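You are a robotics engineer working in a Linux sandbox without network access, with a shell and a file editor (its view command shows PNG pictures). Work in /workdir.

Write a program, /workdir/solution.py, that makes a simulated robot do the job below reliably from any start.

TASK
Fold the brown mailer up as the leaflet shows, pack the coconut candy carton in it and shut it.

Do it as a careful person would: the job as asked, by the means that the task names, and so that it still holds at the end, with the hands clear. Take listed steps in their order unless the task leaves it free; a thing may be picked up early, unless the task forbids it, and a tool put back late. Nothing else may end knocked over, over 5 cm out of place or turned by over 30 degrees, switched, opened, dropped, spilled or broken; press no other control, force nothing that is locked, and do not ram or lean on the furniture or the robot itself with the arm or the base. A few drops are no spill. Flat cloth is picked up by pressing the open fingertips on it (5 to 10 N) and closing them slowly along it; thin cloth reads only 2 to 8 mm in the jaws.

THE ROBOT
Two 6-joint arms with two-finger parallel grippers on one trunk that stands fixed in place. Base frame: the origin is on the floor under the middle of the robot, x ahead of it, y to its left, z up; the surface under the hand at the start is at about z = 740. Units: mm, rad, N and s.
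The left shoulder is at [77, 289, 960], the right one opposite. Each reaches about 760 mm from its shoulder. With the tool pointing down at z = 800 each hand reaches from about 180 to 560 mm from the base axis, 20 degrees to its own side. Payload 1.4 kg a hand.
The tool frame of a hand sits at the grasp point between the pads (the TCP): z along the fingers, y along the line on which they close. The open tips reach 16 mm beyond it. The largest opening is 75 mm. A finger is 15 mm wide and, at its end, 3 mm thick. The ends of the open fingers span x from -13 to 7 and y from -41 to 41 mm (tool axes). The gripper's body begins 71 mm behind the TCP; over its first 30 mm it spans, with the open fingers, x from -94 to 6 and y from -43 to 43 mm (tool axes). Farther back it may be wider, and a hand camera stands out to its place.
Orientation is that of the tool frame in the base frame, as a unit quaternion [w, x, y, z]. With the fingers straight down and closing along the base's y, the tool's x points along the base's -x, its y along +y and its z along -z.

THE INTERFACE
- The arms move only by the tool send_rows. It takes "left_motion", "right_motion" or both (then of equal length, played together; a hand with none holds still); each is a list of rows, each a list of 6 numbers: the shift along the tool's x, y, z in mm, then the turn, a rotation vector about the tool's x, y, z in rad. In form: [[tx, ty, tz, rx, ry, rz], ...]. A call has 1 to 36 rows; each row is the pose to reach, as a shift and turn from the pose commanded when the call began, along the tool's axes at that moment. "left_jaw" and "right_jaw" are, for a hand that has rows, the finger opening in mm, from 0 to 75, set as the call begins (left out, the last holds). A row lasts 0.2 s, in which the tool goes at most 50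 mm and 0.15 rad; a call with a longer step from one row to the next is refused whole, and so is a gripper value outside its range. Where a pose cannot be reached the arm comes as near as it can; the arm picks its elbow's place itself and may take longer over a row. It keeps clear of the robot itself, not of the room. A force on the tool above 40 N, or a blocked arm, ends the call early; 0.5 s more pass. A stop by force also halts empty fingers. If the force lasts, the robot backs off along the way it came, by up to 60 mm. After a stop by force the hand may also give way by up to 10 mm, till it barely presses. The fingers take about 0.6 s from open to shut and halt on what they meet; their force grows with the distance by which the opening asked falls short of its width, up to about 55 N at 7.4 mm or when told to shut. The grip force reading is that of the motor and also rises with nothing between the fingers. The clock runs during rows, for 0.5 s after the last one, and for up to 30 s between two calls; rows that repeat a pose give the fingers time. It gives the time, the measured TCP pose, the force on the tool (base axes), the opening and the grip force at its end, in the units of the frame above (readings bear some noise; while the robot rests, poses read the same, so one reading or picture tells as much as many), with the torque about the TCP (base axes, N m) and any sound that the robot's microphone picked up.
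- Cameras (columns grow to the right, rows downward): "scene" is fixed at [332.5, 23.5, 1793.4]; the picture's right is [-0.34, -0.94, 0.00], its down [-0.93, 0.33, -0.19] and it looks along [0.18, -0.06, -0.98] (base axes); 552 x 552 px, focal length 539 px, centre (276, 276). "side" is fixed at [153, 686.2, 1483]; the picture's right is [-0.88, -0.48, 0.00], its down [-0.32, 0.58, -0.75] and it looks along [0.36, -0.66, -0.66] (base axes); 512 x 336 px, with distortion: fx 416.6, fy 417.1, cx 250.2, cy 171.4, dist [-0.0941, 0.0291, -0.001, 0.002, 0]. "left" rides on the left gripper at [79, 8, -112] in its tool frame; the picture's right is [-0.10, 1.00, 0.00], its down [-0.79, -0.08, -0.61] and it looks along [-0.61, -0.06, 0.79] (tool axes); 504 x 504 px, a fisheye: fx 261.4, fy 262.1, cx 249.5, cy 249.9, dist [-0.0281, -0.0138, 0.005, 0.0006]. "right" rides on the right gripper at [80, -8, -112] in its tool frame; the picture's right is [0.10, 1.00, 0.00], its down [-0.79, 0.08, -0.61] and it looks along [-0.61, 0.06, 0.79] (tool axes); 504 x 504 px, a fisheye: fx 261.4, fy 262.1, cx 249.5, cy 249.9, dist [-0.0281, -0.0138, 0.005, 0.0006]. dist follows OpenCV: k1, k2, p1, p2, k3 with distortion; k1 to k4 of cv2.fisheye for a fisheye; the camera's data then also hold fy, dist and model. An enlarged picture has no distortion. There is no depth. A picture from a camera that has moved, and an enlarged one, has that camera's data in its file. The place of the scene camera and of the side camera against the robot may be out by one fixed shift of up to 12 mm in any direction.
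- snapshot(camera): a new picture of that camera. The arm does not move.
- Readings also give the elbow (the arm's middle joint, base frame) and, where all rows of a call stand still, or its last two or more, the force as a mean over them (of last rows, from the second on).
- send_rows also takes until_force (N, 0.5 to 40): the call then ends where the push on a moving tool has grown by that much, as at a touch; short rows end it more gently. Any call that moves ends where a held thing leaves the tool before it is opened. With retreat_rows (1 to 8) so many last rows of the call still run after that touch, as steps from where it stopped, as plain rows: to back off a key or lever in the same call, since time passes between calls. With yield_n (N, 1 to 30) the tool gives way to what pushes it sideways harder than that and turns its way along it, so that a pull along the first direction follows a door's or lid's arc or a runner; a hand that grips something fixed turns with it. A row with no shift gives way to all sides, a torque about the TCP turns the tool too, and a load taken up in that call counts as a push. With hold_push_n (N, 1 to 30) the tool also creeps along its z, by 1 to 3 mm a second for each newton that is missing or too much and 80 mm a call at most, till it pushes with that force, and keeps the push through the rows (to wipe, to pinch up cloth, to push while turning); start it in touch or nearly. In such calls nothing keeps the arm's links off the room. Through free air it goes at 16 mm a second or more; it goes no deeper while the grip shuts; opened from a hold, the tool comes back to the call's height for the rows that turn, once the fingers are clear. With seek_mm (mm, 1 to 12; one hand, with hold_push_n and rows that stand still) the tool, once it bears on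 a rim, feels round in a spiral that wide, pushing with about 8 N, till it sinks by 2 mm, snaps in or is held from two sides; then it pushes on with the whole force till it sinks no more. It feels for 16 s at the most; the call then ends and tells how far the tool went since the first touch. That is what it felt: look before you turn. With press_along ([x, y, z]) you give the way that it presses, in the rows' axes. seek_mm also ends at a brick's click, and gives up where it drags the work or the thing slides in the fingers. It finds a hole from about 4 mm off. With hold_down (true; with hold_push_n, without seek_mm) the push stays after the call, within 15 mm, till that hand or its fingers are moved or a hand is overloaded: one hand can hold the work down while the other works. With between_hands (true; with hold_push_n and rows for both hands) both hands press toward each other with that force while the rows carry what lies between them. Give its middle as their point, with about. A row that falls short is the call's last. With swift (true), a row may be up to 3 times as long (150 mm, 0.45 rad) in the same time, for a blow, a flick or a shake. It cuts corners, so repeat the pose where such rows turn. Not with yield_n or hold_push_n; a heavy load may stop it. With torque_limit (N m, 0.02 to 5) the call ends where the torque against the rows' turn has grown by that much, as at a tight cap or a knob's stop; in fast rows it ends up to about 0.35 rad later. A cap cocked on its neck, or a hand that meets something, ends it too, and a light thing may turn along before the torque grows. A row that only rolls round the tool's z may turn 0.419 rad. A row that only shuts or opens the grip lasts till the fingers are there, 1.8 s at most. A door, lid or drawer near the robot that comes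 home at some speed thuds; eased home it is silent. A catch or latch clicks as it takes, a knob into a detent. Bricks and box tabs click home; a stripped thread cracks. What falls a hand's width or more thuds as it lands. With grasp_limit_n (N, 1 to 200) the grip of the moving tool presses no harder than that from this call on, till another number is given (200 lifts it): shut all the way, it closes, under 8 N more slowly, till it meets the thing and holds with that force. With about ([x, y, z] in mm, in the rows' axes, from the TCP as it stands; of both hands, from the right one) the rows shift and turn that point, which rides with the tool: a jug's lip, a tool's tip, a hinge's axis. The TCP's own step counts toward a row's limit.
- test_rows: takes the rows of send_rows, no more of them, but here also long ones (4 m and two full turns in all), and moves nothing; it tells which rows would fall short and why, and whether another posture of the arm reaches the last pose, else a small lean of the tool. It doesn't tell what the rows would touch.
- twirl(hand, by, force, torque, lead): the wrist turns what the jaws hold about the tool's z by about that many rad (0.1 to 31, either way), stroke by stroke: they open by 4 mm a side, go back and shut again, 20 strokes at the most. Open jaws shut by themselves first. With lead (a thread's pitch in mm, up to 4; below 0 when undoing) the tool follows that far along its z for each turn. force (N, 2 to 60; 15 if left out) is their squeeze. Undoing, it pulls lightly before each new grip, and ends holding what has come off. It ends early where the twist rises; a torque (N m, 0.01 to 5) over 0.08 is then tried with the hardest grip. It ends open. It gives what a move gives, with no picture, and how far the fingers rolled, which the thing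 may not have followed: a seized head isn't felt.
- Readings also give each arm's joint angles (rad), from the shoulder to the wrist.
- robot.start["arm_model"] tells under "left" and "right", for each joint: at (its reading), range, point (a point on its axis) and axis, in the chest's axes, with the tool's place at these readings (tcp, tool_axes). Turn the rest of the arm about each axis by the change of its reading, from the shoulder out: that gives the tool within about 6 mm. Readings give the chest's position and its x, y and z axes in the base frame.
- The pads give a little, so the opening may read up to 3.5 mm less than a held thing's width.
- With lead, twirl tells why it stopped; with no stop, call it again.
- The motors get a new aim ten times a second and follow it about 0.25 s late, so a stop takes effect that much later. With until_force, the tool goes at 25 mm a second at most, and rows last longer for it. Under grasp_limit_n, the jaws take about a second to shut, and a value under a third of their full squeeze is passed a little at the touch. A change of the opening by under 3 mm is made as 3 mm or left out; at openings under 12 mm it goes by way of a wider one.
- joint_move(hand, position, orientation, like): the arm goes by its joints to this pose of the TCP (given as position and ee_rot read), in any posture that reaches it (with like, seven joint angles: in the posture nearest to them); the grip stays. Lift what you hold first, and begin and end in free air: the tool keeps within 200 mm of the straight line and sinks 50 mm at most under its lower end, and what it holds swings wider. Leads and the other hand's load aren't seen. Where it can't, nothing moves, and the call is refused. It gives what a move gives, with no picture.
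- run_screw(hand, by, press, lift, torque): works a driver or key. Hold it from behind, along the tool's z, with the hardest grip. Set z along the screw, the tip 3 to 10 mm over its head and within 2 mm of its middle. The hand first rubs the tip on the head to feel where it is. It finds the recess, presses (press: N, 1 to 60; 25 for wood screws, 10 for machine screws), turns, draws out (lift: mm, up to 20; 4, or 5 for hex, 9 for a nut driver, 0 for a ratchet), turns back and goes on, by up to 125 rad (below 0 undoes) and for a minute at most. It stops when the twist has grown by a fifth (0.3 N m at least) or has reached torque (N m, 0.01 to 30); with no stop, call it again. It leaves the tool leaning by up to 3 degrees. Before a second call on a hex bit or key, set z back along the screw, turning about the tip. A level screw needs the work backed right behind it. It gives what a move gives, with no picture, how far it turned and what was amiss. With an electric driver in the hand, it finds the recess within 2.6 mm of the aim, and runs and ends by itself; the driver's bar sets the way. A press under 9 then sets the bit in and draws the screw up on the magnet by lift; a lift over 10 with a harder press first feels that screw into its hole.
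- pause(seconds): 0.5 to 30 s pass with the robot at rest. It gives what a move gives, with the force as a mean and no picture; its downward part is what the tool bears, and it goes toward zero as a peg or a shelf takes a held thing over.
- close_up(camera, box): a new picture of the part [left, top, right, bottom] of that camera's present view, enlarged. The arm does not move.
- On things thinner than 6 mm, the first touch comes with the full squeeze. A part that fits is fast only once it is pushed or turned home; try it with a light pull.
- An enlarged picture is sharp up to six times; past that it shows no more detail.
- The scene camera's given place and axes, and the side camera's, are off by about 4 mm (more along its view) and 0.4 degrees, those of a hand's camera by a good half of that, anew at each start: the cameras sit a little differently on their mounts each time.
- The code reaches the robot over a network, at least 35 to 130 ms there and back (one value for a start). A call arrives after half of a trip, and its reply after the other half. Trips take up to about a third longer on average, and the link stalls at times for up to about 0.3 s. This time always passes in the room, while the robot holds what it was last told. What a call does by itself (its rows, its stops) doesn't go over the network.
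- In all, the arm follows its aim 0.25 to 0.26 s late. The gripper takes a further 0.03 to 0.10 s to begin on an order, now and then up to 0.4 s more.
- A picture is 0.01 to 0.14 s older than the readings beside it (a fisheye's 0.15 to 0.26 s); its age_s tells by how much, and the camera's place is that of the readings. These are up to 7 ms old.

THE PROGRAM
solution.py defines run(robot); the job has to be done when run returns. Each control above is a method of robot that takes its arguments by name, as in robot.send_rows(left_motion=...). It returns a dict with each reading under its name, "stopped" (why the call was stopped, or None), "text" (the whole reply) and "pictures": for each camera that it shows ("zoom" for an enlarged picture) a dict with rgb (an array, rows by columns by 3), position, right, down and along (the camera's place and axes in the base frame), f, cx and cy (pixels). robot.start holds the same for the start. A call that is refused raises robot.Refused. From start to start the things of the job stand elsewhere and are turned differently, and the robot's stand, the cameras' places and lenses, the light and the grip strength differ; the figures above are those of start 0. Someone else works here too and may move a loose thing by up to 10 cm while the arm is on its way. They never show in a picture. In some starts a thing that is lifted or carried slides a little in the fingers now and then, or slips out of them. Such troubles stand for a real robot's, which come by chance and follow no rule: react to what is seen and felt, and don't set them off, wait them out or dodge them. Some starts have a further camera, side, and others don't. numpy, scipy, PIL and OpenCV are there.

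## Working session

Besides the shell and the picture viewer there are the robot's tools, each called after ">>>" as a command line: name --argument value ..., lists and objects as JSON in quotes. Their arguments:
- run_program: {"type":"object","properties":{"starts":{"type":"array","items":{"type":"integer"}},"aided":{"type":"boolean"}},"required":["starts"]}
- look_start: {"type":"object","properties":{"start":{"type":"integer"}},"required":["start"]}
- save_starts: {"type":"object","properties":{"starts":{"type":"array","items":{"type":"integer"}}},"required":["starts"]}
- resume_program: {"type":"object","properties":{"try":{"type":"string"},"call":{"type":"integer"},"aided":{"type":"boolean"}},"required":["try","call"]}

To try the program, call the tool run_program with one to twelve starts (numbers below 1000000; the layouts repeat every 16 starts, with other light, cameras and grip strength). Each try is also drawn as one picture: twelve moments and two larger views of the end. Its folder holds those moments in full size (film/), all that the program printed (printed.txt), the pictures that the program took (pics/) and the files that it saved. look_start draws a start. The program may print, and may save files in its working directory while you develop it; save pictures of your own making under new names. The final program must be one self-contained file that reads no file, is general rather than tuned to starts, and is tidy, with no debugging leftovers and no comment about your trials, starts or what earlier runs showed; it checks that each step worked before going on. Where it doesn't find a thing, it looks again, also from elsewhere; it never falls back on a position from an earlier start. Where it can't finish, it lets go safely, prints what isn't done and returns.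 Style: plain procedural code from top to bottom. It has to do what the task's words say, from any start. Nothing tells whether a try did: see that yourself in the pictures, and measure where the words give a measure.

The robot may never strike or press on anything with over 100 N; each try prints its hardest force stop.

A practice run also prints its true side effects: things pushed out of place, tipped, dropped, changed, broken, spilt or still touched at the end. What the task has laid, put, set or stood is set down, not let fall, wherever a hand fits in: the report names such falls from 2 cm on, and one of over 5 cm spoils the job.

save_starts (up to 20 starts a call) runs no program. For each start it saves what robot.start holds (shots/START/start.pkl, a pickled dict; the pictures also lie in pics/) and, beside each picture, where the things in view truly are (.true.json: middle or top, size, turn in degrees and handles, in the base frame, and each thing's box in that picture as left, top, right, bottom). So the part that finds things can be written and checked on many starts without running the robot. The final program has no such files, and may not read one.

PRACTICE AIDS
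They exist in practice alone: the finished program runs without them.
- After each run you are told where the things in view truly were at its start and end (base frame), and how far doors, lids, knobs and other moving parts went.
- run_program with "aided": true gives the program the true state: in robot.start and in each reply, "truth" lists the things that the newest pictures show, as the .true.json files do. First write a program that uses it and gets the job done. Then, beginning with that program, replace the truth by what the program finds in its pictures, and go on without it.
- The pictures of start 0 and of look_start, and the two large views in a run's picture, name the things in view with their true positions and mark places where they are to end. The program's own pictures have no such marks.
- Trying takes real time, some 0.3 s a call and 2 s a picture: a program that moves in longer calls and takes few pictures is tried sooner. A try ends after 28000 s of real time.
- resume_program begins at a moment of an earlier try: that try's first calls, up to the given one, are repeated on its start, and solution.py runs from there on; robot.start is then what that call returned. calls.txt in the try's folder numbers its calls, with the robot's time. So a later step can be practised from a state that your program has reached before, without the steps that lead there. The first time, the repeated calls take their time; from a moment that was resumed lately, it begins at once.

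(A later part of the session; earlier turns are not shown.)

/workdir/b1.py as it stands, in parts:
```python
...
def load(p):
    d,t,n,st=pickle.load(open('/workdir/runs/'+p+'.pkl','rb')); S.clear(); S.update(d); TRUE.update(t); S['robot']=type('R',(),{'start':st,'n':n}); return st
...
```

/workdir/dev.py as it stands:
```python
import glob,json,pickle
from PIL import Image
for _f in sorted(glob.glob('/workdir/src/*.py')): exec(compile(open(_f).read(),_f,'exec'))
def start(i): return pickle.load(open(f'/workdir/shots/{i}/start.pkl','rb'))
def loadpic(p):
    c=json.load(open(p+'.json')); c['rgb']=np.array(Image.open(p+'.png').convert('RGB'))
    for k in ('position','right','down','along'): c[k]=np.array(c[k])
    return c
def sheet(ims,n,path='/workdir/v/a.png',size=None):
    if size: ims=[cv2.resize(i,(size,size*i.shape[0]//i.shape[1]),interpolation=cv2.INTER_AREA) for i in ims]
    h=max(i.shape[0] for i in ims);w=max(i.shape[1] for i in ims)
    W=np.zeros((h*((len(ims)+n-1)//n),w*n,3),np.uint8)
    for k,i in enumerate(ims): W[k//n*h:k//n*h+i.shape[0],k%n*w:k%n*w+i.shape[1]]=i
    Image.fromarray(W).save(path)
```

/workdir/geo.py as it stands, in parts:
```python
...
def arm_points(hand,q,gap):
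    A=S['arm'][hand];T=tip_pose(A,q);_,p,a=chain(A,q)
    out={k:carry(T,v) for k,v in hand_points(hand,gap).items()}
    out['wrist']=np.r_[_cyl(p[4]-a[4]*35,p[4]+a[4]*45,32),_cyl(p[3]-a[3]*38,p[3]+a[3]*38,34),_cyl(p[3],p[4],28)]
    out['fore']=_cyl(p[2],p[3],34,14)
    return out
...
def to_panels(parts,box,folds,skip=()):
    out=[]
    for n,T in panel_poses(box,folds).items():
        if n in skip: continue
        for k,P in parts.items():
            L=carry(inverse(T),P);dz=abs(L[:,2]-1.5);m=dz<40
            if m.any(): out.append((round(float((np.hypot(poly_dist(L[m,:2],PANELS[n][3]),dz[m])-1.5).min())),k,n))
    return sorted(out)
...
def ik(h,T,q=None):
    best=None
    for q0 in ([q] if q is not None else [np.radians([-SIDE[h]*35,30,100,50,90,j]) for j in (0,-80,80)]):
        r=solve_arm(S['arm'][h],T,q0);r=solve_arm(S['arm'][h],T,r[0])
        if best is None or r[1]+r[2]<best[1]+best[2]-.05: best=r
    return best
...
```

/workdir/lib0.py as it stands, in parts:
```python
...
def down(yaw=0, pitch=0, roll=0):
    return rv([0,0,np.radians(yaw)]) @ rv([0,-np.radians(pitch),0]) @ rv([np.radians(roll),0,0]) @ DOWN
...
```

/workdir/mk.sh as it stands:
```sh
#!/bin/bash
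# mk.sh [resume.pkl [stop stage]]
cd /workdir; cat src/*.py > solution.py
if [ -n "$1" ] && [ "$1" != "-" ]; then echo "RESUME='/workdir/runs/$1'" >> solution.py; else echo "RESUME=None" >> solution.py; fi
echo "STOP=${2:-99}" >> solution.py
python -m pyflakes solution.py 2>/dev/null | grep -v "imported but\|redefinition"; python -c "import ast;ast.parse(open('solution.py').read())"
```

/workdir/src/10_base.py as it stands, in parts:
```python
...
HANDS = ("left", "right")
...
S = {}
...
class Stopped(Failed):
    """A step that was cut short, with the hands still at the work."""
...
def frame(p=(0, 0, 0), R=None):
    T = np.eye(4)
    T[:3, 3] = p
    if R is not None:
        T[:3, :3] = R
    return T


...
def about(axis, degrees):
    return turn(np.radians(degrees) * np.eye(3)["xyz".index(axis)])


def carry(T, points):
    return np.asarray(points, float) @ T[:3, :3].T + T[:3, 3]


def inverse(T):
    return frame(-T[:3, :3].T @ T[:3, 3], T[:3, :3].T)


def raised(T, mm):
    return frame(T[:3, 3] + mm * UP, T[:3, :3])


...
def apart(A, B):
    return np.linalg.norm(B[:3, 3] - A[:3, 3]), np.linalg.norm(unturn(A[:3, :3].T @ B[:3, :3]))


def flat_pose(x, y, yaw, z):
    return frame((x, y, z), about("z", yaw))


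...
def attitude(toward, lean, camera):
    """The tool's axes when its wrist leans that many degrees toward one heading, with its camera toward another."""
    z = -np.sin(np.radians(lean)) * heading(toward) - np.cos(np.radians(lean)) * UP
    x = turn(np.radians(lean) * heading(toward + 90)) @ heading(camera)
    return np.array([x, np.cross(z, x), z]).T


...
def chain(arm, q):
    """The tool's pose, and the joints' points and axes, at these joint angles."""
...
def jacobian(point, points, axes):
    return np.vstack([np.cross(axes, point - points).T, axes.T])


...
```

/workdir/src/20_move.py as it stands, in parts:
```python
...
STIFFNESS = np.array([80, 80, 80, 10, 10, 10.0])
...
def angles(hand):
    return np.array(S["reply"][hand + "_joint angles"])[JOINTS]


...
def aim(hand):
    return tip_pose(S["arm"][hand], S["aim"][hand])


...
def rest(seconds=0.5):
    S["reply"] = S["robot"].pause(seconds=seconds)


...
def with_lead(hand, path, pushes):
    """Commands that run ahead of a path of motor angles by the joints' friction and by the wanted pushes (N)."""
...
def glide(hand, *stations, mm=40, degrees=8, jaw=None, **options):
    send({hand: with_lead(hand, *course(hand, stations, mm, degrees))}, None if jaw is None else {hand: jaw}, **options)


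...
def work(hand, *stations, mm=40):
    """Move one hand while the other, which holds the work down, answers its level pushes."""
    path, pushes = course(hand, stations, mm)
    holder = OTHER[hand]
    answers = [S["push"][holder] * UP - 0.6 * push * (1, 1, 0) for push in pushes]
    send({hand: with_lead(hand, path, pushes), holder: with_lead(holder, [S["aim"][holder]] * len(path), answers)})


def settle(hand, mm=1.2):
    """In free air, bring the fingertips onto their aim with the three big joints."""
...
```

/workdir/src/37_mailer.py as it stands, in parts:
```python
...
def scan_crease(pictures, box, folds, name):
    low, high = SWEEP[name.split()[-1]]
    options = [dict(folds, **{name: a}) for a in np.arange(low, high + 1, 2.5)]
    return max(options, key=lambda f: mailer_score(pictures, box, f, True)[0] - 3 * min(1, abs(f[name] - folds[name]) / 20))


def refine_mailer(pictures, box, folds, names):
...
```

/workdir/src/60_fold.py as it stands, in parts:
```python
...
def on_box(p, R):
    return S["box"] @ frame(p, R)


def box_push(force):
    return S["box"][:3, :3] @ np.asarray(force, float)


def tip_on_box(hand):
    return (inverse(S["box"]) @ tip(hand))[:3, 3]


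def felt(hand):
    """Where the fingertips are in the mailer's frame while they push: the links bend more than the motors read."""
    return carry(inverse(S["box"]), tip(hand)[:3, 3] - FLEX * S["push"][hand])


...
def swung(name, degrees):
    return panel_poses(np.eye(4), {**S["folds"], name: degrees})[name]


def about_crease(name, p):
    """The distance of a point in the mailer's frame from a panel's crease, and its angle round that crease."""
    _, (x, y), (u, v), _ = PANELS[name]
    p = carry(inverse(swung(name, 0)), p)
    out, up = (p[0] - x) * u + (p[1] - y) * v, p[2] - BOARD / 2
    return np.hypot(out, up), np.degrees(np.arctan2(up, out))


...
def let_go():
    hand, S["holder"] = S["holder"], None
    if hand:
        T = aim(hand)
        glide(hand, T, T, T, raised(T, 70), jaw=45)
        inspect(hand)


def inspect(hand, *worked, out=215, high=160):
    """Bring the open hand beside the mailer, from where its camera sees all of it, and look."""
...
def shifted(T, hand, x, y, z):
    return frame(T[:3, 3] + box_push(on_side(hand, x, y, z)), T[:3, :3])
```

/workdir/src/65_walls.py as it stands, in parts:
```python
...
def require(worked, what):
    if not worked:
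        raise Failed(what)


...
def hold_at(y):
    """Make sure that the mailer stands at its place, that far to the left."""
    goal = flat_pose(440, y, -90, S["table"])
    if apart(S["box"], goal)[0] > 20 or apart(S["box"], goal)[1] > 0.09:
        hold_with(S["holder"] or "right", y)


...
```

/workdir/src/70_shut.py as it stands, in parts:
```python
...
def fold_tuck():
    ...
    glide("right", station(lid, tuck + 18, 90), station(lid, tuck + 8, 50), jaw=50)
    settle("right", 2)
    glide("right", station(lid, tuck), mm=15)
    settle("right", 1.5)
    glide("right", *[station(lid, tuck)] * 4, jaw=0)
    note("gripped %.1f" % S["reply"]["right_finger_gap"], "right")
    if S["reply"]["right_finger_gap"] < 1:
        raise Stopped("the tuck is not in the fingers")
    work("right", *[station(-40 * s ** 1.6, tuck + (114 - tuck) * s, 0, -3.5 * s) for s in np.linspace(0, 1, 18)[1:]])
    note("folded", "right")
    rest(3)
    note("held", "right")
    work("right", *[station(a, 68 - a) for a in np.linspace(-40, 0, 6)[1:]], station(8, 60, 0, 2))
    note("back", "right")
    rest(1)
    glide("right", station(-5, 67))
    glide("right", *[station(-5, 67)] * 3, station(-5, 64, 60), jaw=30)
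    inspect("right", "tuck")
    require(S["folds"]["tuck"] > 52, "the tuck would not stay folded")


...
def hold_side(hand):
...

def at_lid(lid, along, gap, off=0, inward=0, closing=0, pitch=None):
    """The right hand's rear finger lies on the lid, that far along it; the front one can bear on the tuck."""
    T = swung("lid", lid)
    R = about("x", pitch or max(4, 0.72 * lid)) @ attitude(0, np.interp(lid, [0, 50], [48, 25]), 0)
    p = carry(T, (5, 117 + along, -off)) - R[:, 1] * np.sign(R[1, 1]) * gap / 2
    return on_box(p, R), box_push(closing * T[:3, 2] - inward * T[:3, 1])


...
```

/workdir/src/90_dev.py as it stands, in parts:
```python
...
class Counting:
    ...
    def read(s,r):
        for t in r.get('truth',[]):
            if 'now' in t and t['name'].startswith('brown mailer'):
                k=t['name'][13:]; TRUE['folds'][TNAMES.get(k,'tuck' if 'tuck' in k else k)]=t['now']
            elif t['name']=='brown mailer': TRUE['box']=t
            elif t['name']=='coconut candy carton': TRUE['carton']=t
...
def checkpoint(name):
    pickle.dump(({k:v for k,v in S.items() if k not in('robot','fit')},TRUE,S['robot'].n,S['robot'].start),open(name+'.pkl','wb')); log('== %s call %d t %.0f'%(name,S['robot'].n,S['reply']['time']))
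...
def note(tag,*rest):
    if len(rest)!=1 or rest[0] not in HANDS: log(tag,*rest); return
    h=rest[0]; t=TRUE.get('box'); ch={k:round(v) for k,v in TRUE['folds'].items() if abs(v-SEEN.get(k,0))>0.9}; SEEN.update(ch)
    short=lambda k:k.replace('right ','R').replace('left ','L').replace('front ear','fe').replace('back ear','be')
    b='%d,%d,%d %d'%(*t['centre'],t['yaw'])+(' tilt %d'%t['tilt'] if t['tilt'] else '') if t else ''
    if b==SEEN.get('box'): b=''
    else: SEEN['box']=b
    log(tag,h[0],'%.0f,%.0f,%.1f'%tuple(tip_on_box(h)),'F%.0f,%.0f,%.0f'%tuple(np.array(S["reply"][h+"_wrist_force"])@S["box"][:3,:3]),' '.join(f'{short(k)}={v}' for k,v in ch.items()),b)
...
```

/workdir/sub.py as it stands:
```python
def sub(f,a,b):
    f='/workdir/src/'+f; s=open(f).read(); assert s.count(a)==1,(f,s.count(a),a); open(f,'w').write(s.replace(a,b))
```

View /workdir/v/a.png

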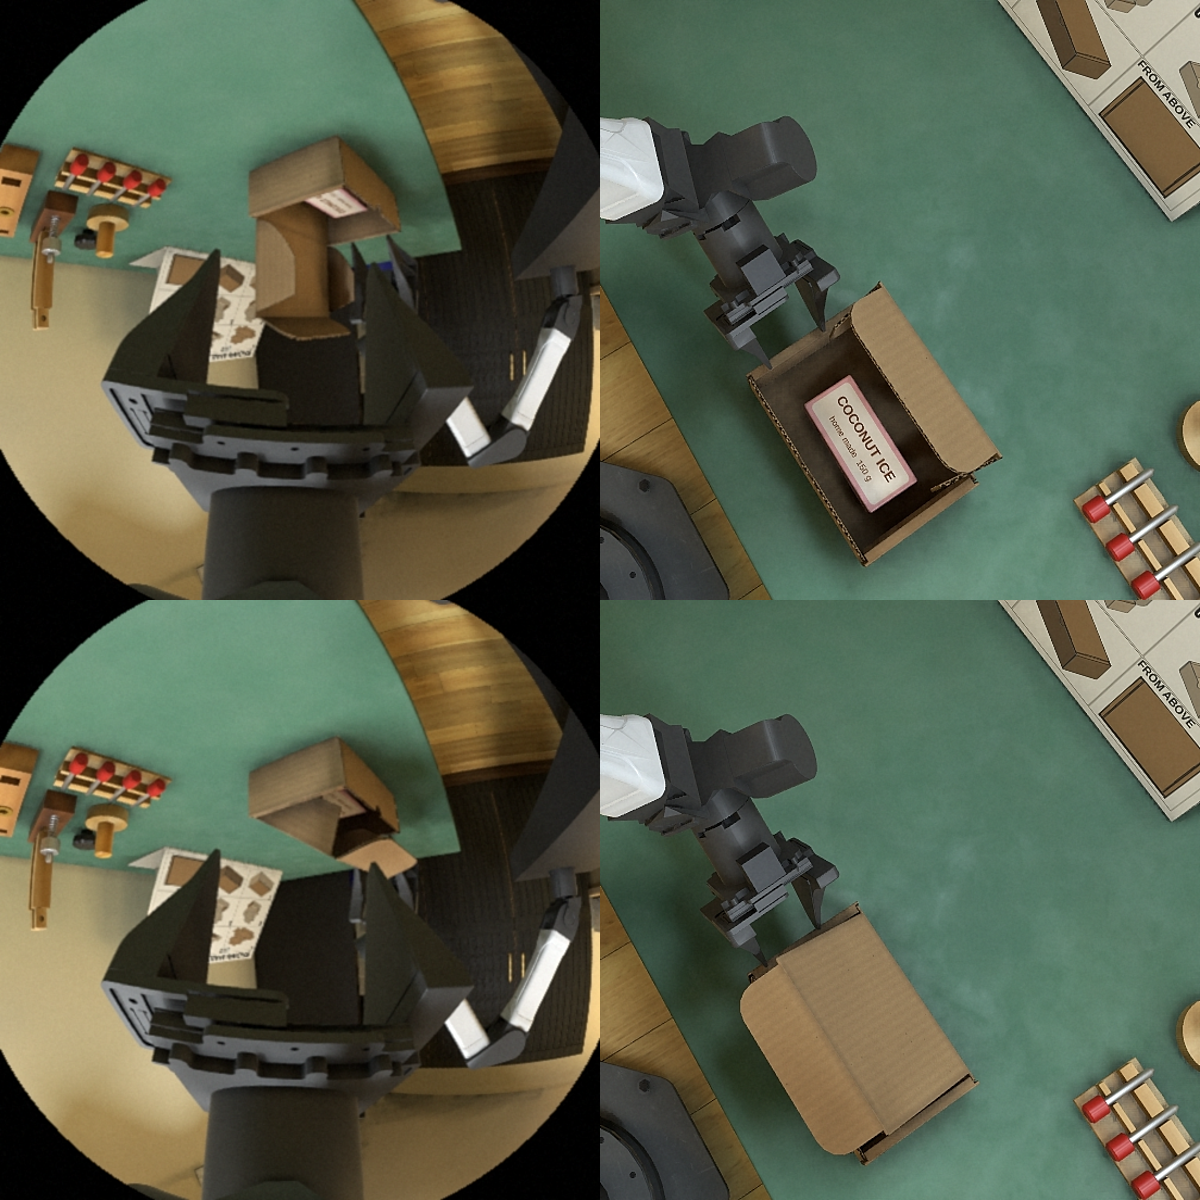

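```bash
cd /workdir && python - <<'E'
import re
from sub import sub
s=open('src/70_shut.py').read()
a=s.index('def at_lid('); 
s=s[:a]+'''def at_lid(lid, along, gap, pitch, closing=0, inward=0, off=0):
    """The right hand's rear finger lies on the lid, that far along it; the front one can bear on the tuck."""
    T = swung("lid", lid)
    R = about("x", pitch) @ attitude(0, np.interp(lid, [0, 50], [48, 25]), 0)
    p = carry(T, (5, 117 + along, -off)) - R[:, 1] * np.sign(R[1, 1]) * gap / 2
    return on_box(p, R), box_push(closing * T[:3, 2] - inward * T[:3, 1])


def lower_lid():
    """Spring the lid forward with the rear finger, press the tuck in with the front one, and bring both down."""
    def check(degrees):
        if about_crease("lid", felt("right"))[1] < degrees - 6:
            raise Stopped("the lid is caught on its way down")

    rests = S["folds"]["lid"]
    lid, tilt = max(28, rests + 4), np.interp(S["folds"]["tuck"], [45, 65], [54, 45])
    first = at_lid(rests, 103, 75, max(0, rests - tilt), off=10)[0]
    glide("right", shifted(first, "right", 120, -30, 60), raised(first, 55), first, jaw=75)
    settle("right", 1.5)
    work("right", at_lid(max(rests, 8), 103, 75, max(-5, rests - tilt), 1), at_lid(lid, 104, 75, lid - tilt, 1.5), mm=10)
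    note("sprung", "right")
    glide("right", *[at_lid(lid, 104, 54, lid - tilt, 1.5)] * 2, jaw=54)
    note("touch", "right")
    work("right", at_lid(lid, 102, 51, lid - 38, 1, 3), at_lid(lid, 98, 48, lid - 29, 0.5, 4.5), mm=5)
    note("half", "right")
    glide("right", at_lid(lid, 98, 43, lid - 26, 0.5, 4.5), jaw=43)
    work("right", at_lid(lid + 1, 95, 42, lid - 18, 0.5, 5), at_lid(lid + 2, 92, 40, lid - 10, 0.5, 5), mm=5)
    note("engaged", "right")
    glide("right", *[at_lid(lid + 3, 92, 37, lid - 9, 1, 4.5)] * 2, jaw=37)
    for part in ([40, 50], [57, 63, 67, 71]):
        work("right", *[at_lid(a, 99 - 0.17 * a, 36, 0.72 * a, 1.5, 4.5) for a in np.maximum(part, lid + 3)], mm=15)
        note("lid %d" % part[-1], "right")
        check(part[-1])
    work("right", at_lid(72, 87, 36, 38, 4, 2), at_lid(73, 87, 36, 24, 5), at_lid(74, 87, 36, 10, 5))
    note("rolled", "right")


def shut_lid():
    """The left hand holds the mailer by a side wall while the right one lowers the lid; then the lid is pressed home."""
    if S["folds"]["lid"] < 66:
        if S["folds"]["lid"] < 10:
            hold_at(-35)
        let_go()
        inspect("left", "tuck")
        hold_side("left")
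        inspect("right")
        checkpoint("held")
        lower_lid()
        T = aim("left")
        glide("left", T, shifted(T, "left", 25, 0, 15), shifted(T, "left", 90, 0, 60))
    else:
        glide("right", at_lid(62, 78, 56, 8, off=40), jaw=56)
    glide("right", *[at_lid(lid, 78, 56, 6, force) for lid, force in ((78, 6), (90, 7), (90, 14))], jaw=56, mm=8)
    note("pressed", "right")
    rest(6)
    T = aim("right")
    glide("right", T, raised(T, 70))
    seen = []
    for hand in HANDS[::-1]:
        S["folds"].update(lid=88, tuck=91)
        inspect(hand, "lid", "tuck")
        seen.append(S["folds"]["lid"])
    S["folds"]["lid"] = min(seen)
    require(min(seen) > 86, "the lid would not stay shut")
'''
s=s.replace("(114 - tuck)","(119 - tuck)").replace("-40 * s ** 1.6","-43 * s ** 1.6").replace("np.linspace(-40, 0, 6)","np.linspace(-43, 0, 6)")
open('src/70_shut.py','w').write(s)
sub('37_mailer.py','''    options = [dict(folds, **{name: a}) for a in np.arange(low, high + 1, 2.5)]
''','''    options = [dict(folds, **{name: a}) for a in np.arange(low, high + 1, 2.5)]
    if name == "lid" and folds["lid"] > 30:
        options += [dict(option, tuck=a) for option in options for a in (50, 65)]
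''')
E
./mk.sh; python dry2.py -v | sed -n '/## shut_lid/,$p'; python dry2.py -a | sed -n '/## shut_lid/,$p'
```

```text
## shut_lid [] 221
222 move_box:243<hold_with:105 2 {}
223 hold_with:107<hold_at:115 2 {}
224 inspect:235<hold_with:108 1 {}
225 let_go:227<shut_lid:122 6 {}
226 inspect:235<let_go:228 6 {}
227 inspect:235<shut_lid:123 1 {}
228 hold_side:75<shut_lid:124 7 {}
229 hold_side:77<shut_lid:124 6 {}
230 inspect:235<shut_lid:125 1 {}
231 lower_lid:97<shut_lid:127 11 {}
232 lower_lid:99<shut_lid:127 9 {}
233 lower_lid:101<shut_lid:127 2 {}
234 lower_lid:103<shut_lid:127 4 {}
235 lower_lid:105<shut_lid:127 1 {}
236 lower_lid:106<shut_lid:127 4 {}
237 lower_lid:108<shut_lid:127 2 {}
238 lower_lid:110<shut_lid:127 4 {}
239 lower_lid:110<shut_lid:127 4 {}
240 lower_lid:113<shut_lid:127 6 {}
241 shut_lid:129 6 {}
242 shut_lid:132 6 {}
243 shut_lid:136 5 {}
244 inspect:235<shut_lid:140 6 {}
245 inspect:235<shut_lid:140 5 {}
## step_aside ['left', 'right'] 245
246 step_aside:180 8 {}
## shut_lid [] 221
231 lower_lid:97<shut_lid:127 11 {'right panel': (5, 'body', 'tuck')}
232 lower_lid:99<shut_lid:127 9 {'right panel': (5, 'body', 'tuck')}
233 lower_lid:101<shut_lid:127 2 {'right panel': (5, 'body', 'tuck')}
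234 lower_lid:103<shut_lid:127 4 {'right panel': (3, 'body', 'tuck')}
235 lower_lid:105<shut_lid:127 1 {'right panel': (4, 'body', 'tuck')}
236 lower_lid:106<shut_lid:127 4 {'right panel': (6, 'body', 'tuck')}
## step_aside ['left', 'right'] 245
```

```bash
cd /workdir && cat > /tmp/t.py <<'E'
import sys; sys.path.insert(0,'/workdir')
from geo import *
import dev
for run in ('057_start109','057_start110','057_start102'):
  d,t,n,st=pickle.load(open('/workdir/runs/%s/s14.pkl'%run,'rb')); S.update(d)
  S['box']=flat_pose(450,-35,-90,S['table']); S['folds'].update({'left wing':99,'right wing':99})
  for top in (48,40):
    out=[]
    for lid,tuck,along,gap,pitch,off in ((-8,64,103,75,0,10),(8,64,103,75,-5,0),(28,64,104,75,-17,0),(28,64,104,54,-17,0),(28,92,98,48,-1,0),(30,112,92,40,18,0),(58,51,104,75,6,0)):
        S['folds'].update(lid=lid,tuck=tuck)
        T = swung("lid", lid); R = about("x", pitch) @ attitude(0, np.interp(lid, [0, 50], [top, 25]), 0)
        p = carry(T, (5, 117 + along, -off)) - R[:, 1] * np.sign(R[1, 1]) * gap / 2
        q,m,tw=ik('right',on_box(p,R)); A=arm_points('right',q,gap)
        r=to_panels({k:v for k,v in A.items() if k!='finger'},S['box'],S['folds'])
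        out.append((round(m,1),round(tw,1),np.degrees(q).round().astype(int).tolist(),r[:1]))
    print(run,top); [print('   ',*o) for o in out] if '109' in run else print([o[:2] for o in out if o[0]+o[1]>.5])
E
python /tmp/t.py
```

```text
057_start109 48
    0.0 0.0 [19, 40, 71, 48, 44, -63] [(5, 'body', 'tuck')]
    0.0 0.0 [21, 36, 75, 53, 46, -61] [(26, 'body', 'tuck')]
    0.0 0.0 [24, 45, 59, 74, 50, -61] [(50, 'body', 'lid')]
    0.0 0.0 [23, 48, 54, 76, 50, -61] [(50, 'body', 'lid')]
    0.0 0.0 [26, 33, 82, 48, 57, -60] [(43, 'body', 'lid')]
    0.0 0.0 [29, 21, 106, 19, 68, -60] [(35, 'body', 'lid')]
    0.0 0.0 [35, 23, 103, 33, 72, -53] [(60, 'body', 'lid')]
057_start109 40
    0.0 0.0 [21, 43, 63, 56, 52, -63] [(11, 'body', 'tuck')]
    0.0 0.0 [23, 39, 68, 59, 53, -61] [(32, 'body', 'tuck')]
    0.0 0.0 [25, 47, 54, 78, 53, -61] [(53, 'body', 'lid')]
    0.0 0.0 [24, 51, 49, 80, 53, -61] [(53, 'body', 'lid')]
    0.0 0.0 [27, 34, 79, 52, 61, -59] [(46, 'body', 'lid')]
    0.0 0.0 [31, 22, 104, 22, 71, -59] [(38, 'body', 'lid')]
    0.0 0.0 [35, 23, 103, 33, 72, -53] [(60, 'body', 'lid')]
057_start110 48
[]
057_start110 40
[]
057_start102 48
[]
057_start102 40
[]
```

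```bash
cd /workdir && python - <<'E'
from sub import sub
sub('70_shut.py','np.interp(lid, [0, 50], [48, 25])','np.interp(lid, [30, 52], [42, 25])')
sub('70_shut.py','max(28, rests + 4)','max(31, rests + 4)')
sub('70_shut.py','for part in ([40, 50],','for part in ([42, 50],')
E
./mk.sh '057_start*/s14.pkl'; python dry2.py | sed -n '/## fold_tuck/,$p'
```

```text
## fold_tuck [] 185
## fold_wing ['right'] 199
## fold_wing ['left'] 206
## shut_lid [] 221
## step_aside ['left', 'right'] 245
```

>>> resume_program --try "057_start110" --call 572 --aided true

```text
start 110: the program ran to its end; ended at 1228 s after 234 calls; force stops 0; side effects: none; picture: runs/059_start110/film.png
truly, at the start (base frame, mm): brown mailer middle [420.0, 320.0, 741.0], turned -98.0 degrees; coconut candy carton middle [710.0, 30.0, 756.0], turned -115.0 degrees; brown mailer inside top [424.0, 320.0, 743.0], turned -98.0 degrees; brown mailer front wall middle [334.0, 332.0, 741.0], turned to 0.0 degrees (shut 90.0, open 0.0); brown mailer right front ear middle [319.0, 217.0, 741.0], turned to -0.0 degrees (shut 90.0, open 0.0); brown mailer right outer wall middle [404.0, 199.0, 741.0], turned to -0.0 degrees (shut 90.0, open 0.0); brown mailer left front ear middle [350.0, 447.0, 741.0], turned to -0.0 degrees (shut 90.0, open 0.0); brown mailer right wall top middle [400.0, 167.0, 741.0], turned to 0.0 degrees (shut 90.0, open 0.0); brown mailer right inner wall middle [396.0, 135.0, 741.0], turned to 0.0 degrees (shut 90.0, open 0.0); brown mailer left outer wall middle [437.0, 442.0, 741.0], turned to -0.0 degrees (shut 90.0, open 0.0); brown mailer back wall middle [508.0, 308.0, 741.0], turned to -0.0 degrees (shut 90.0, open 0.0); brown mailer right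 back ear middle [491.0, 194.0, 741.0], turned to 0.0 degrees (shut 90.0, open 0.0); brown mailer left wall top middle [441.0, 474.0, 741.0], turned to 0.0 degrees (shut 90.0, open 0.0); cross pin middle [611.0, -304.0, 754.0], turned -90.0 degrees; cross pin middle [611.0, -268.0, 754.0], turned -90.0 degrees; cross pin middle [611.0, -232.0, 754.0], turned -90.0 degrees
truly, at the end (base frame, mm): brown mailer middle [457.0, -30.0, 741.0], turned -90.0 degrees; coconut candy carton middle [429.0, -38.0, 759.0], turned -93.0 degrees; brown mailer right wall top middle [457.0, -120.0, 799.0], turned to 93.3 degrees (shut 90.0, open 0.0); brown mailer right lid wing middle [455.0, -109.0, 793.0], turned to 97.4 degrees (shut 90.0, open 0.0); brown mailer right outer wall middle [457.0, -124.0, 771.0], turned to 89.5 degrees (shut 90.0, open 0.0); brown mailer right inner wall middle [457.0, -116.0, 771.0], turned to 86.0 degrees (shut 90.0, open 0.0); cross pin middle [611.0, -304.0, 754.0], turned -90.0 degrees; cross pin middle [611.0, -268.0, 754.0], turned -90.0 degrees; cross pin middle [611.0, -232.0, 754.0], turned -90.0 degrees; brown mailer tuck flap middle [403.0, -30.0, 801.0], turned to 97.8 degrees (shut 90.0, open 0.0); brown mailer left wall top middle [457.0, 60.0, 799.0], turned to 93.8 degrees (shut 90.0, open 0.0); pin rest middle [610.0, -250.0, 749.0], turned -90.0 degrees; brown mailer front wall middle [398.0, -30.0, 770.0], turned to 89.0 degrees (shut 90.0, open 0.0); brown mailer left outer wall middle [457.0, 64.0, 771.0], turned to 89.5 degrees (shut 90.0, open 0.0); cross pin middle [612.0, -196.0, 754.0], turned -90.0 degrees; brown mailer left lid wing middle [455.0, 48.0, 793.0], turned to 99.5 degrees (shut 90.0, open 0.0)
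truly, parts that move: brown mailer front wall turns from 90 (shut) to 0 (open) degrees: 0 at the start, 0 to 90.9 on the way, 89 at the end; brown mailer right front ear turns from 90 (shut) to 0 (open) degrees: -0 at the start, -0 to -0 on the way, -0 at the end; brown mailer right outer wall turns from 90 (shut) to 0 (open) degrees: -0 at the start, -0 to 89.6 on the way, 89.5 at the end; brown mailer left front ear turns from 90 (shut) to 0 (open) degrees: -0 at the start, -0 to 89.5 on the way, 89.5 at the end; brown mailer right wall top turns from 90 (shut) to 0 (open) degrees: 0 at the start, 0 to 93.6 on the way, 93.3 at the end; brown mailer right inner wall turns from 90 (shut) to 0 (open) degrees: 0 at the start, 0 to 86 on the way, 86 at the end; brown mailer left outer wall turns from 90 (shut) to 0 (open) degrees: -0 at the start, -0 to 90.4 on the way, 89.5 at the end; brown mailer back wall turns from 90 (shut) to 0 (open) degrees: -0 at the start, -0 to 91.3 on the way, 88.9 at the end
not done, the mailer is not packed and shut: the lid would not stay shut
```

```bash
cd /workdir; cat runs/059_start110/log.txt | cut -c1-170
```

```text
## 15 fold_tuck ()
grip 2.3 l -44,-58,30.9 F-0,0,2 front=90 Rfe=90 Router=90 Lfe=90 Rtop=94 Rinner=86 Louter=90 back=89 Rbe=90 Ltop=94 Linner=85 Lbe=90 Rwing=1 lid=-1 tuck=-1 433,-1,742 -91
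look587 0.30 [err 0.2 -1.5 -0.1 lid -2/-1] r 215,-71,160.6 F1,-4,-2  435,3,741 -90
gripped 2.1 r 49,61,198.7 F0,-1,0 tuck=2 435,3,742 -90
folded r 52,115,149.3 F0,-5,6 back=85 lid=-35 tuck=116 435,3,741 -90
held r 53,116,149.6 F0,-5,6  
back r 48,22,181.2 F-1,5,-0 back=91 lid=5 tuck=62 436,3,742 -90
look606 0.29 [err 0.1 -1.0 0.4 lid -5/-6 tuck 68/66] r 216,-68,158.3 F-1,-4,-2 lid=-6 tuck=66 436,3,741 -90
== s15 call 606 t 942
## 16 fold_wing ('right',)
half r 84,61,113.0 F2,-4,1 Rwing=97 437,4,742 -89
round r 55,86,114.6 F4,-6,2 back=89 Rwing=146 lid=-12 
narrow r 46,67,112.3 F1,6,-2 Rwing=154 lid=-6 438,5,741 -89
pinched 12.5 28.6 r 46,63,111.3 F3,6,-0 Rwing=172 lid=0 
look620 0.29 [err -0.0 -0.2 0.6 lid -6/-5 Rwing 98/99] r 217,-68,160.5 F2,4,0 Rwing=99 lid=-5 
== s16 call 620 t 963
## 17 fold_wing ('left',)
look625 0.34 [err -0.1 -2.0 0.4 lid -8/-6 tuck 70/66] l -216,-70,159.3 F-1,3,0 lid=-6 
grip 2.3 r 45,-59,28.0 F-3,4,-1  436,5,741 -89
look640 0.34 [err 0.5 -1.8 0.3 lid -8/-6 Rwing 94/99] l -215,-74,159.2 F-2,2,-0  
half l -83,60,114.5 F-0,-3,1 back=91 lid=-5 Lwing=99 437,3,742 -90
round l -54,87,117.5 F-3,-7,1 back=88 lid=-14 Lwing=140 438,2,742 -91
narrow l -49,65,115.1 F-1,5,0 back=89 lid=-4 Lwing=147 438,2,741 -91
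pinched 11.7 22.5 l -50,63,114.8 F-4,6,-1 back=90 lid=1 Lwing=172 
look654 0.34 [err 0.3 -1.6 0.7 lid -5/-4 Lwing 102/100 Rwing 94/99] l -215,-70,161.3 F-1,4,-0 lid=-4 Lwing=100 438,1,741 -91
== s17 call 654 t 1006
## 18 shut_lid ()
look660 0.31 [err 0.1 -2.5 -0.1 lid -5/-4] l -214,-71,160.3 F-1,-0,2  437,-28,741 -88
look665 0.30 [err -0.2 -0.2 0.2 lid -4/-4] r 213,-77,156.0 F0,5,-0  
look669 0.32 [err -1.1 -1.6 -0.1 lid -5/-4 tuck 70/66] l -216,-66,158.7 F2,4,1  
look678 0.30 [err -0.3 -1.5 0.1 lid -5/-4] r 212,-79,155.3 F1,-3,-0  
== held call 678 t 1030
sprung r 7,-29,154.0 F-1,8,0 back=91 lid=10 401,-27,742 -90
touch r 8,-27,155.1 F3,-7,0 back=90 lid=-12 tuck=86 355,-27,741 -90
  restart stopped in row 4 (right hand): the held thing left the tool; the commanded pose is now the measured one
half r 16,-14,128.0 F-1,6,2 back=89 lid=-9 tuck=68 356,-27,742 -90
engaged r 13,-2,131.1 F-0,3,4 lid=-8 tuck=81 365,-20,742 -97
  restart stopped in row 2 (right hand): the held thing left the tool; the commanded pose is now the measured one
lid 50 r 6,-6,141.8 F11,-6,18 back=88 lid=-2 364,-5,743 -107 tilt 1
RETRY Stopped the lid is caught on its way down
look705 -0.17 [err -6.1 39.8 10.2 lid 91/2 tuck 45/66 Rwing 103/97] l -302,-63,188.5 F-1,-0,2 back=90 Rwing=97 lid=2 tuck=66 370,-4,741 -109
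look708 0.33 [err 0.2 1.0 0.8 lid 1/2 tuck 72/66 Lwing 109/100] l -302,-63,187.9 F-1,1,3  
look712 0.28 [err -0.1 2.3 0.7 lid 2/2 tuck 72/66 Lwing 105/100] r 298,58,188.3 F-1,2,1  
grip 2.6 r 35,-56,35.2 F4,-1,13 lid=0 378,0,742 -108
look727 0.32 [err 1.0 -1.9 0.2 lid -1/0 Rwing 93/97] l -215,-70,157.7 F-0,0,2 front=91 437,-25,741 -89
look732 0.29 [err 0.2 -0.5 0.8 lid -0/0] r 216,-73,159.3 F0,4,-0  440,-29,741 -88
look736 0.32 [err -0.5 -2.1 0.3 lid -1/0 tuck 70/66] l -217,-61,158.4 F1,-3,-0  
look745 0.29 [err 0.2 -0.7 0.6 lid -1/0] r 213,-79,158.1 F-3,-4,-1  
== held call 745 t 1121
sprung r 7,-23,155.5 F-2,9,2 back=91 lid=25 439,-30,742 -89
touch r 7,-23,155.4 F2,-6,0 tuck=71 426,-32,742 -91
half r 11,-14,135.5 F-1,5,3 lid=22 tuck=109 426,-32,741 -91
engaged r 11,-21,119.5 F-2,3,3 lid=36 tuck=116 432,-31,741 -91
  restart stopped in row 2 (right hand): the held thing left the tool; the commanded pose is now the measured one
lid 50 r 8,-28,101.5 F0,-1,6 lid=53 443,-30,741 -90
lid 71 r 9,-32,72.5 F-1,-0,4 lid=72 tuck=108 451,-30,741 -90
rolled r 8,-39,79.7 F2,-2,5 front=90 lid=75 tuck=101 455,-30,741 -89
pressed r 7,-43,75.3 F4,-4,24 back=86 lid=80 tuck=95 456,-31,741 -90
look768 0.32 [err -0.5 1.3 -0.0 lid 76/77 tuck 92/98 Rwing 113/97] r 214,-76,158.2 F-1,-0,-0 back=89 lid=77 tuck=98 
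look772 0.33 [err -0.2 -0.6 0.2 lid 76/77 tuck 94/98 Lwing 116/100 Rwing 113/97] l -214,-62,172.3 F-1,4,-1  
RETRY Failed the lid would not stay shut
pressed r 15,-49,74.1 F4,-4,26 back=85 lid=82 tuck=93 
look780 0.34 [err 0.2 0.5 0.0 lid 76/77 tuck 101/98 Lwing 116/100 Rwing 115/97] r 216,-68,159.7 F1,4,-1 front=89 back=89 lid=77 tuck=98 457,-30,741 -90
look784 0.34 [err 0.5 -1.5 0.4 lid 76/77 tuck 103/98 Lwing 118/100 Rwing 115/97] l -214,-64,170.5 F0,3,-1  
RETRY Failed the lid would not stay shut
pressed r 15,-49,74.4 F4,-4,27 back=85 lid=82 tuck=93 
look792 0.34 [err -0.3 0.9 0.1 lid 76/77 tuck 101/98 Lwing 118/100 Rwing 117/97] r 218,-69,160.5 F1,5,-0 back=89 lid=77 tuck=98 
look796 0.35 [err -0.1 0.3 0.3 lid 76/77 tuck 102/98 Lwing 117/100 Rwing 117/97] l -215,-65,170.5 F1,-3,-1  
RETRY Failed the lid would not stay shut
FAILED the lid would not stay shut 796 {'name': 'coconut candy carton', 'centre': [429.0, -38.0, 759.0], 'size': [110.0, 52.0, 32.0], 'yaw': -93.0, 'tilt': 0, 'foot_top_z
```

```bash
cd /workdir && cat > /tmp/t.py <<'E'
import sys; sys.path.insert(0,'/workdir')
from geo import *
import dev
for run in ('057_start109','057_start110','057_start102','058_start110','059_start110'):
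  d,t,n,st=pickle.load(open('/workdir/runs/%s/held.pkl'%run,'rb')); S.update(d)
  print(run,'tip',tip_on_box('left').round(1),'aim',(inverse(S['box'])@aim('left'))[:3,3].round(1),'cmd',(inverse(S['box'])@S['sent']['left']@frame((0,0,16)))[:3,3].round(),'F',np.array(S['reply']['left_wrist_force'])@S['box'][:3,:3],S['push']['left'],S['reply']['left_finger_gap'],np.degrees(angles('left')).round(), np.degrees(angles('left')-S['aim']['left']).round(1))
E
python /tmp/t.py; ls runs/059_start110/pics | sed -n '/73[0-9]/,$p' | grep png | tr '\n' ' '
```

```text
057_start109 tip [-90.9 -21.1  57. ] aim [-86.2 -15.4  65. ] cmd [-140.  -64.  -13.] F [ 0.1 -1.9 19.3] [  0.   0. -20.] 55.7 [ 21.  35. 107.  16.  44. -58.] [0.  0.4 0.7 0.5 1.  0.4]
057_start110 tip [-94.5 -17.5  56.4] aim [-86.1 -10.5  65. ] cmd [-146.  -65.  -13.] F [ 0.1 -1.2 19.6] [  0.   0. -20.] 55.9 [ 20.  34. 107.  19.  47. -61.] [0.  0.1 0.7 1.3 2.3 1.9]
057_start102 tip [-93.9 -17.5  56.5] aim [-86.3 -10.1  65. ] cmd [-149.  -70.  -11.] F [ 0.6  0.1 20.3] [  0.   0. -20.] 56.1 [ 18.  34. 109.  21.  45. -62.] [ 0.1 -0.2  1.4  0.1  2.3  2.3]
058_start110 tip [-92.  -16.1  57.5] aim [-86.9 -11.3  66. ] cmd [-140.  -63.  -18.] F [-1.1  0.6 19.4] [  0.   0. -18.] 55.9 [ 17.  34. 116.   4.  37. -57.] [0.1 0.1 0.8 0.2 1.9 2. ]
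059_start110 tip [-94.  -19.6  56.8] aim [-87.7 -11.   66. ] cmd [-142.  -59.  -14.] F [ 0.3  0.1 17.7] [  0.   0. -18.] 55.6 [ 17.  33. 116.   4.  38. -55.] [ 0.2 -0.2  1.1  0.9  2.2  2.7]
733_right.png 734_zoom.png 761_left.png 762_zoom.png 764_left.png 765_zoom.png 768_right.png 769_zoom.png 783_left.png 784_zoom.png 789_right.png 790_zoom.png 793_left.png 794_zoom.png 802_right.png 803_zoom.png 825_right.png 826_zoom.png 830_left.png 831_zoom.png 838_right.png 839_zoom.png 842_left.png 843_zoom.png 850_right.png 851_zoom.png 854_left.png 855_zoom.png 
```

View /workdir/runs/059_start110/film.png

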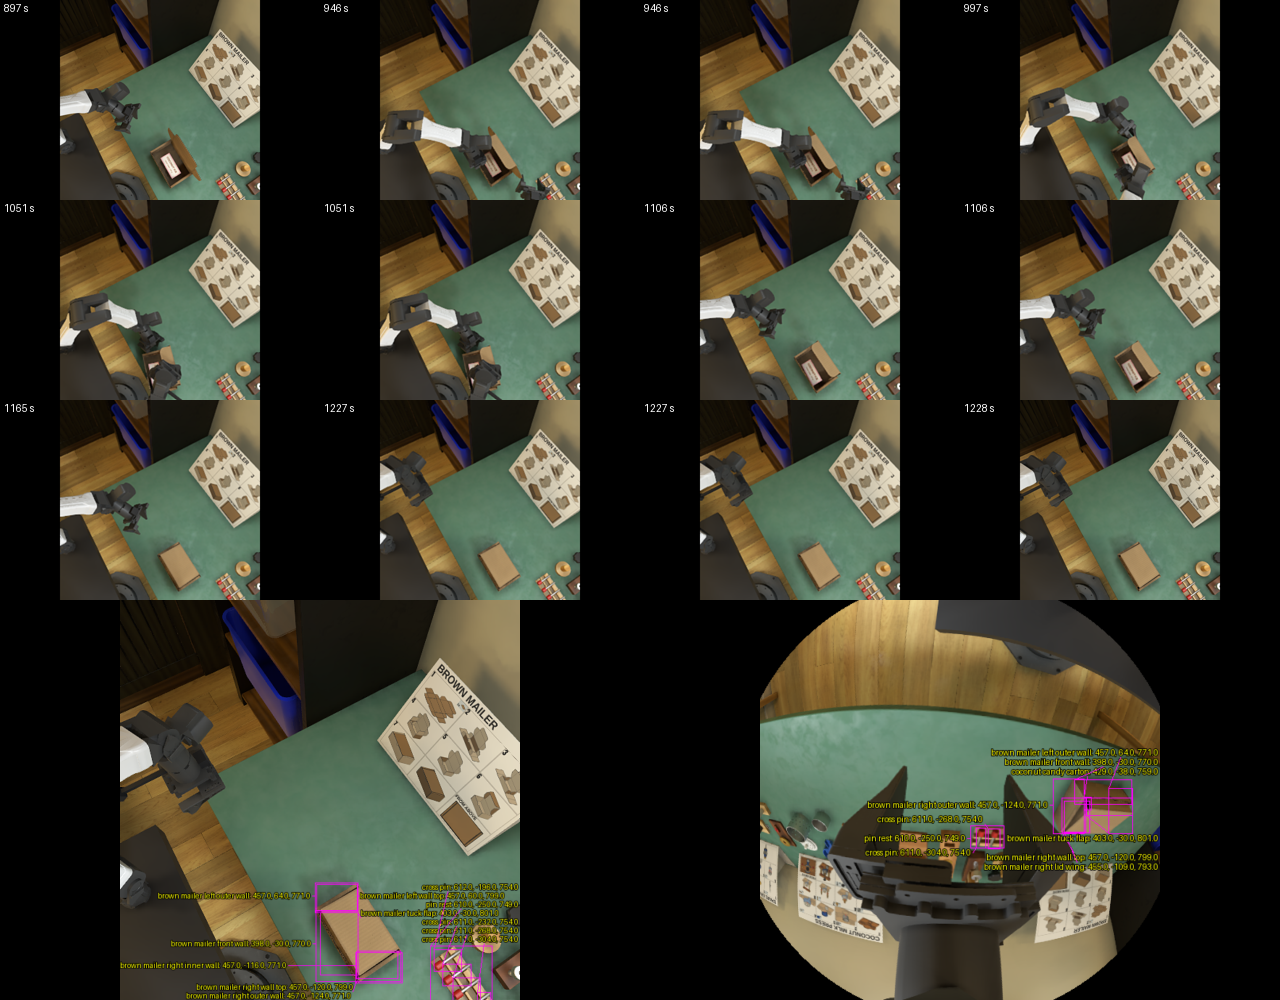

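```bash
cd /workdir && cat > /tmp/t.py <<'E'
import sys; sys.path.insert(0,'/workdir')
from geo import *
import dev
from scipy.optimize import minimize
for run in ('057_start110','059_start110'):
  d,t,n,st=pickle.load(open('/workdir/runs/%s/held.pkl'%run,'rb')); S.update(d)
  arm=S['arm']['left']; qa=S['aim']['left'].copy(); qc=with_lead('left',[qa],[S['push']['left']])[0]; q0=angles('left')
  print(run,np.degrees(qa).round(),np.degrees(qc).round(), 'tilt',np.degrees(apart(chain(arm,qa)[0],chain(arm,qc)[0])[1]).round())
  pos=lambda q:carry(inverse(S['box']),carry(chain(arm,q)[0],(0,0,16)))
  p0=pos(q0)
  for dx,dy in ((0,-90),(0,-60),(0,-30),(0,0),(0,30),(-30,0),(30,0)):
    g=p0+(dx,dy,0)
    r=minimize(lambda q:.5*np.sum(STIFFNESS*(q-qc)**2),q0,constraints={'type':'eq','fun':lambda q:(pos(q)-g)/100},method='SLSQP',options={'ftol':1e-12})
    T,P,A=chain(arm,r.x); J=jacobian(carry(T,(0,0,16)),P,A)[:3]/1000
    F=np.linalg.lstsq(J.T,STIFFNESS*(qc-r.x),rcond=None)[0]@S['box'][:3,:3]
    print('  ',dx,dy,F.round(1),np.degrees(r.x).round())
E
python /tmp/t.py; sed -n '676,700p' runs/059_start110/calls.txt; grep -n "HEARD" runs/059_start110/log.txt
```

```text
057_start110 [ 20.  34. 107.  18.  45. -62.] [ 20.  40. 111.  24.  57. -62.] tilt 21.0
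   0 -90 [  0.4   6.6 -24.9] [ 21.  35. 110.  34.  39. -58.]
   0 -60 [  1.8   4.8 -24.7] [ 20.  34. 109.  30.  41. -59.]
   0 -30 [  2.    3.1 -23.1] [ 20.  34. 108.  24.  44. -60.]
   0 0 [  0.9   0.9 -19.9] [ 20.  34. 108.  19.  47. -61.]
   0 30 [ -1.4  -2.6 -15. ] [ 20.  35. 107.  13.  51. -63.]
   -30 0 [  9.6   2.6 -27.9] [ 18.  33. 107.  24.  52. -61.]
   30 0 [-10.   -0.8 -11.6] [ 23.  36. 107.  13.  44. -62.]
059_start110 [ 17.  34. 115.   3.  36. -58.] [ 17.  38. 119.  10.  49. -57.] tilt 21.0
   0 -90 [  2.2   8.4 -24. ] [ 18.  34. 119.  20.  28. -53.]
   0 -60 [  3.5   6.1 -23.5] [ 17.  33. 118.  15.  31. -54.]
   0 -30 [  3.1   4.  -21.7] [ 17.  33. 117.  10.  34. -55.]
   0 0 [  1.1   1.3 -18.3] [ 17.  33. 116.   4.  38. -57.]
   0 30 [ -2.5  -2.9 -13.1] [ 17.  34. 116.  -1.  42. -58.]
   -30 0 [ 14.9   4.2 -29. ] [ 14.  31. 116.  10.  41. -56.]
   30 0 [-14.5  -1.4  -8. ] [ 20.  35. 116.  -1.  37. -58.]
676 1030.1 s pause
677 1030.3 s snapshot
678 1030.5 s close_up
679 1034.5 s send_rows
680 1035.4 s send_rows
681 1036.3 s send_rows
682 1037.1 s send_rows
683 1039.4 s send_rows
684 1040.5 s send_rows
685 1042.7 s send_rows
686 1043.9 s send_rows
687 1045.3 s send_rows
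688 1046.8 s send_rows
689 1048.3 s send_rows
690 1049.5 s send_rows
691 1051.0 s send_rows
692 1052.8 s send_rows
693 1054.5 s send_rows
694 1056.1 s send_rows
695 1057.3 s send_rows
696 1058.8 s send_rows
697 1059.9 s send_rows
698 1064.6 s send_rows
699 1069.6 s send_rows
700 1070.5 s joint_move
```

```bash
cd /workdir && ls runs/059_start110/film; python - <<'E'
from PIL import Image
import glob
f=sorted(glob.glob('runs/059_start110/film/*.png'))
a=Image.open(f[4]).convert('RGB'); print(a.size)
b=Image.open('runs/059_start110/pics/734_zoom.png').convert('RGB'); c=Image.open('runs/059_start110/pics/733_right.png').convert('RGB')
W=Image.new('RGB',(1500,600)); W.paste(a.crop((100,300,352,552)).resize((600,600),Image.LANCZOS),(0,0)); W.paste(b.resize((600,600)).crop((0,100,400,500)).resize((600,600),Image.LANCZOS),(600,0)); W.paste(c.crop((270,150,370,290)).resize((300,420),Image.LANCZOS),(1200,0)); W.save('v/a.png')
E
```

```text
00_897s.png
01_946s.png
02_946s.png
03_997s.png
04_1051s.png
05_1051s.png
06_1106s.png
07_1106s.png
08_1165s.png
09_1227s.png
10_1227s.png
11_1228s.png
(640, 400)
```

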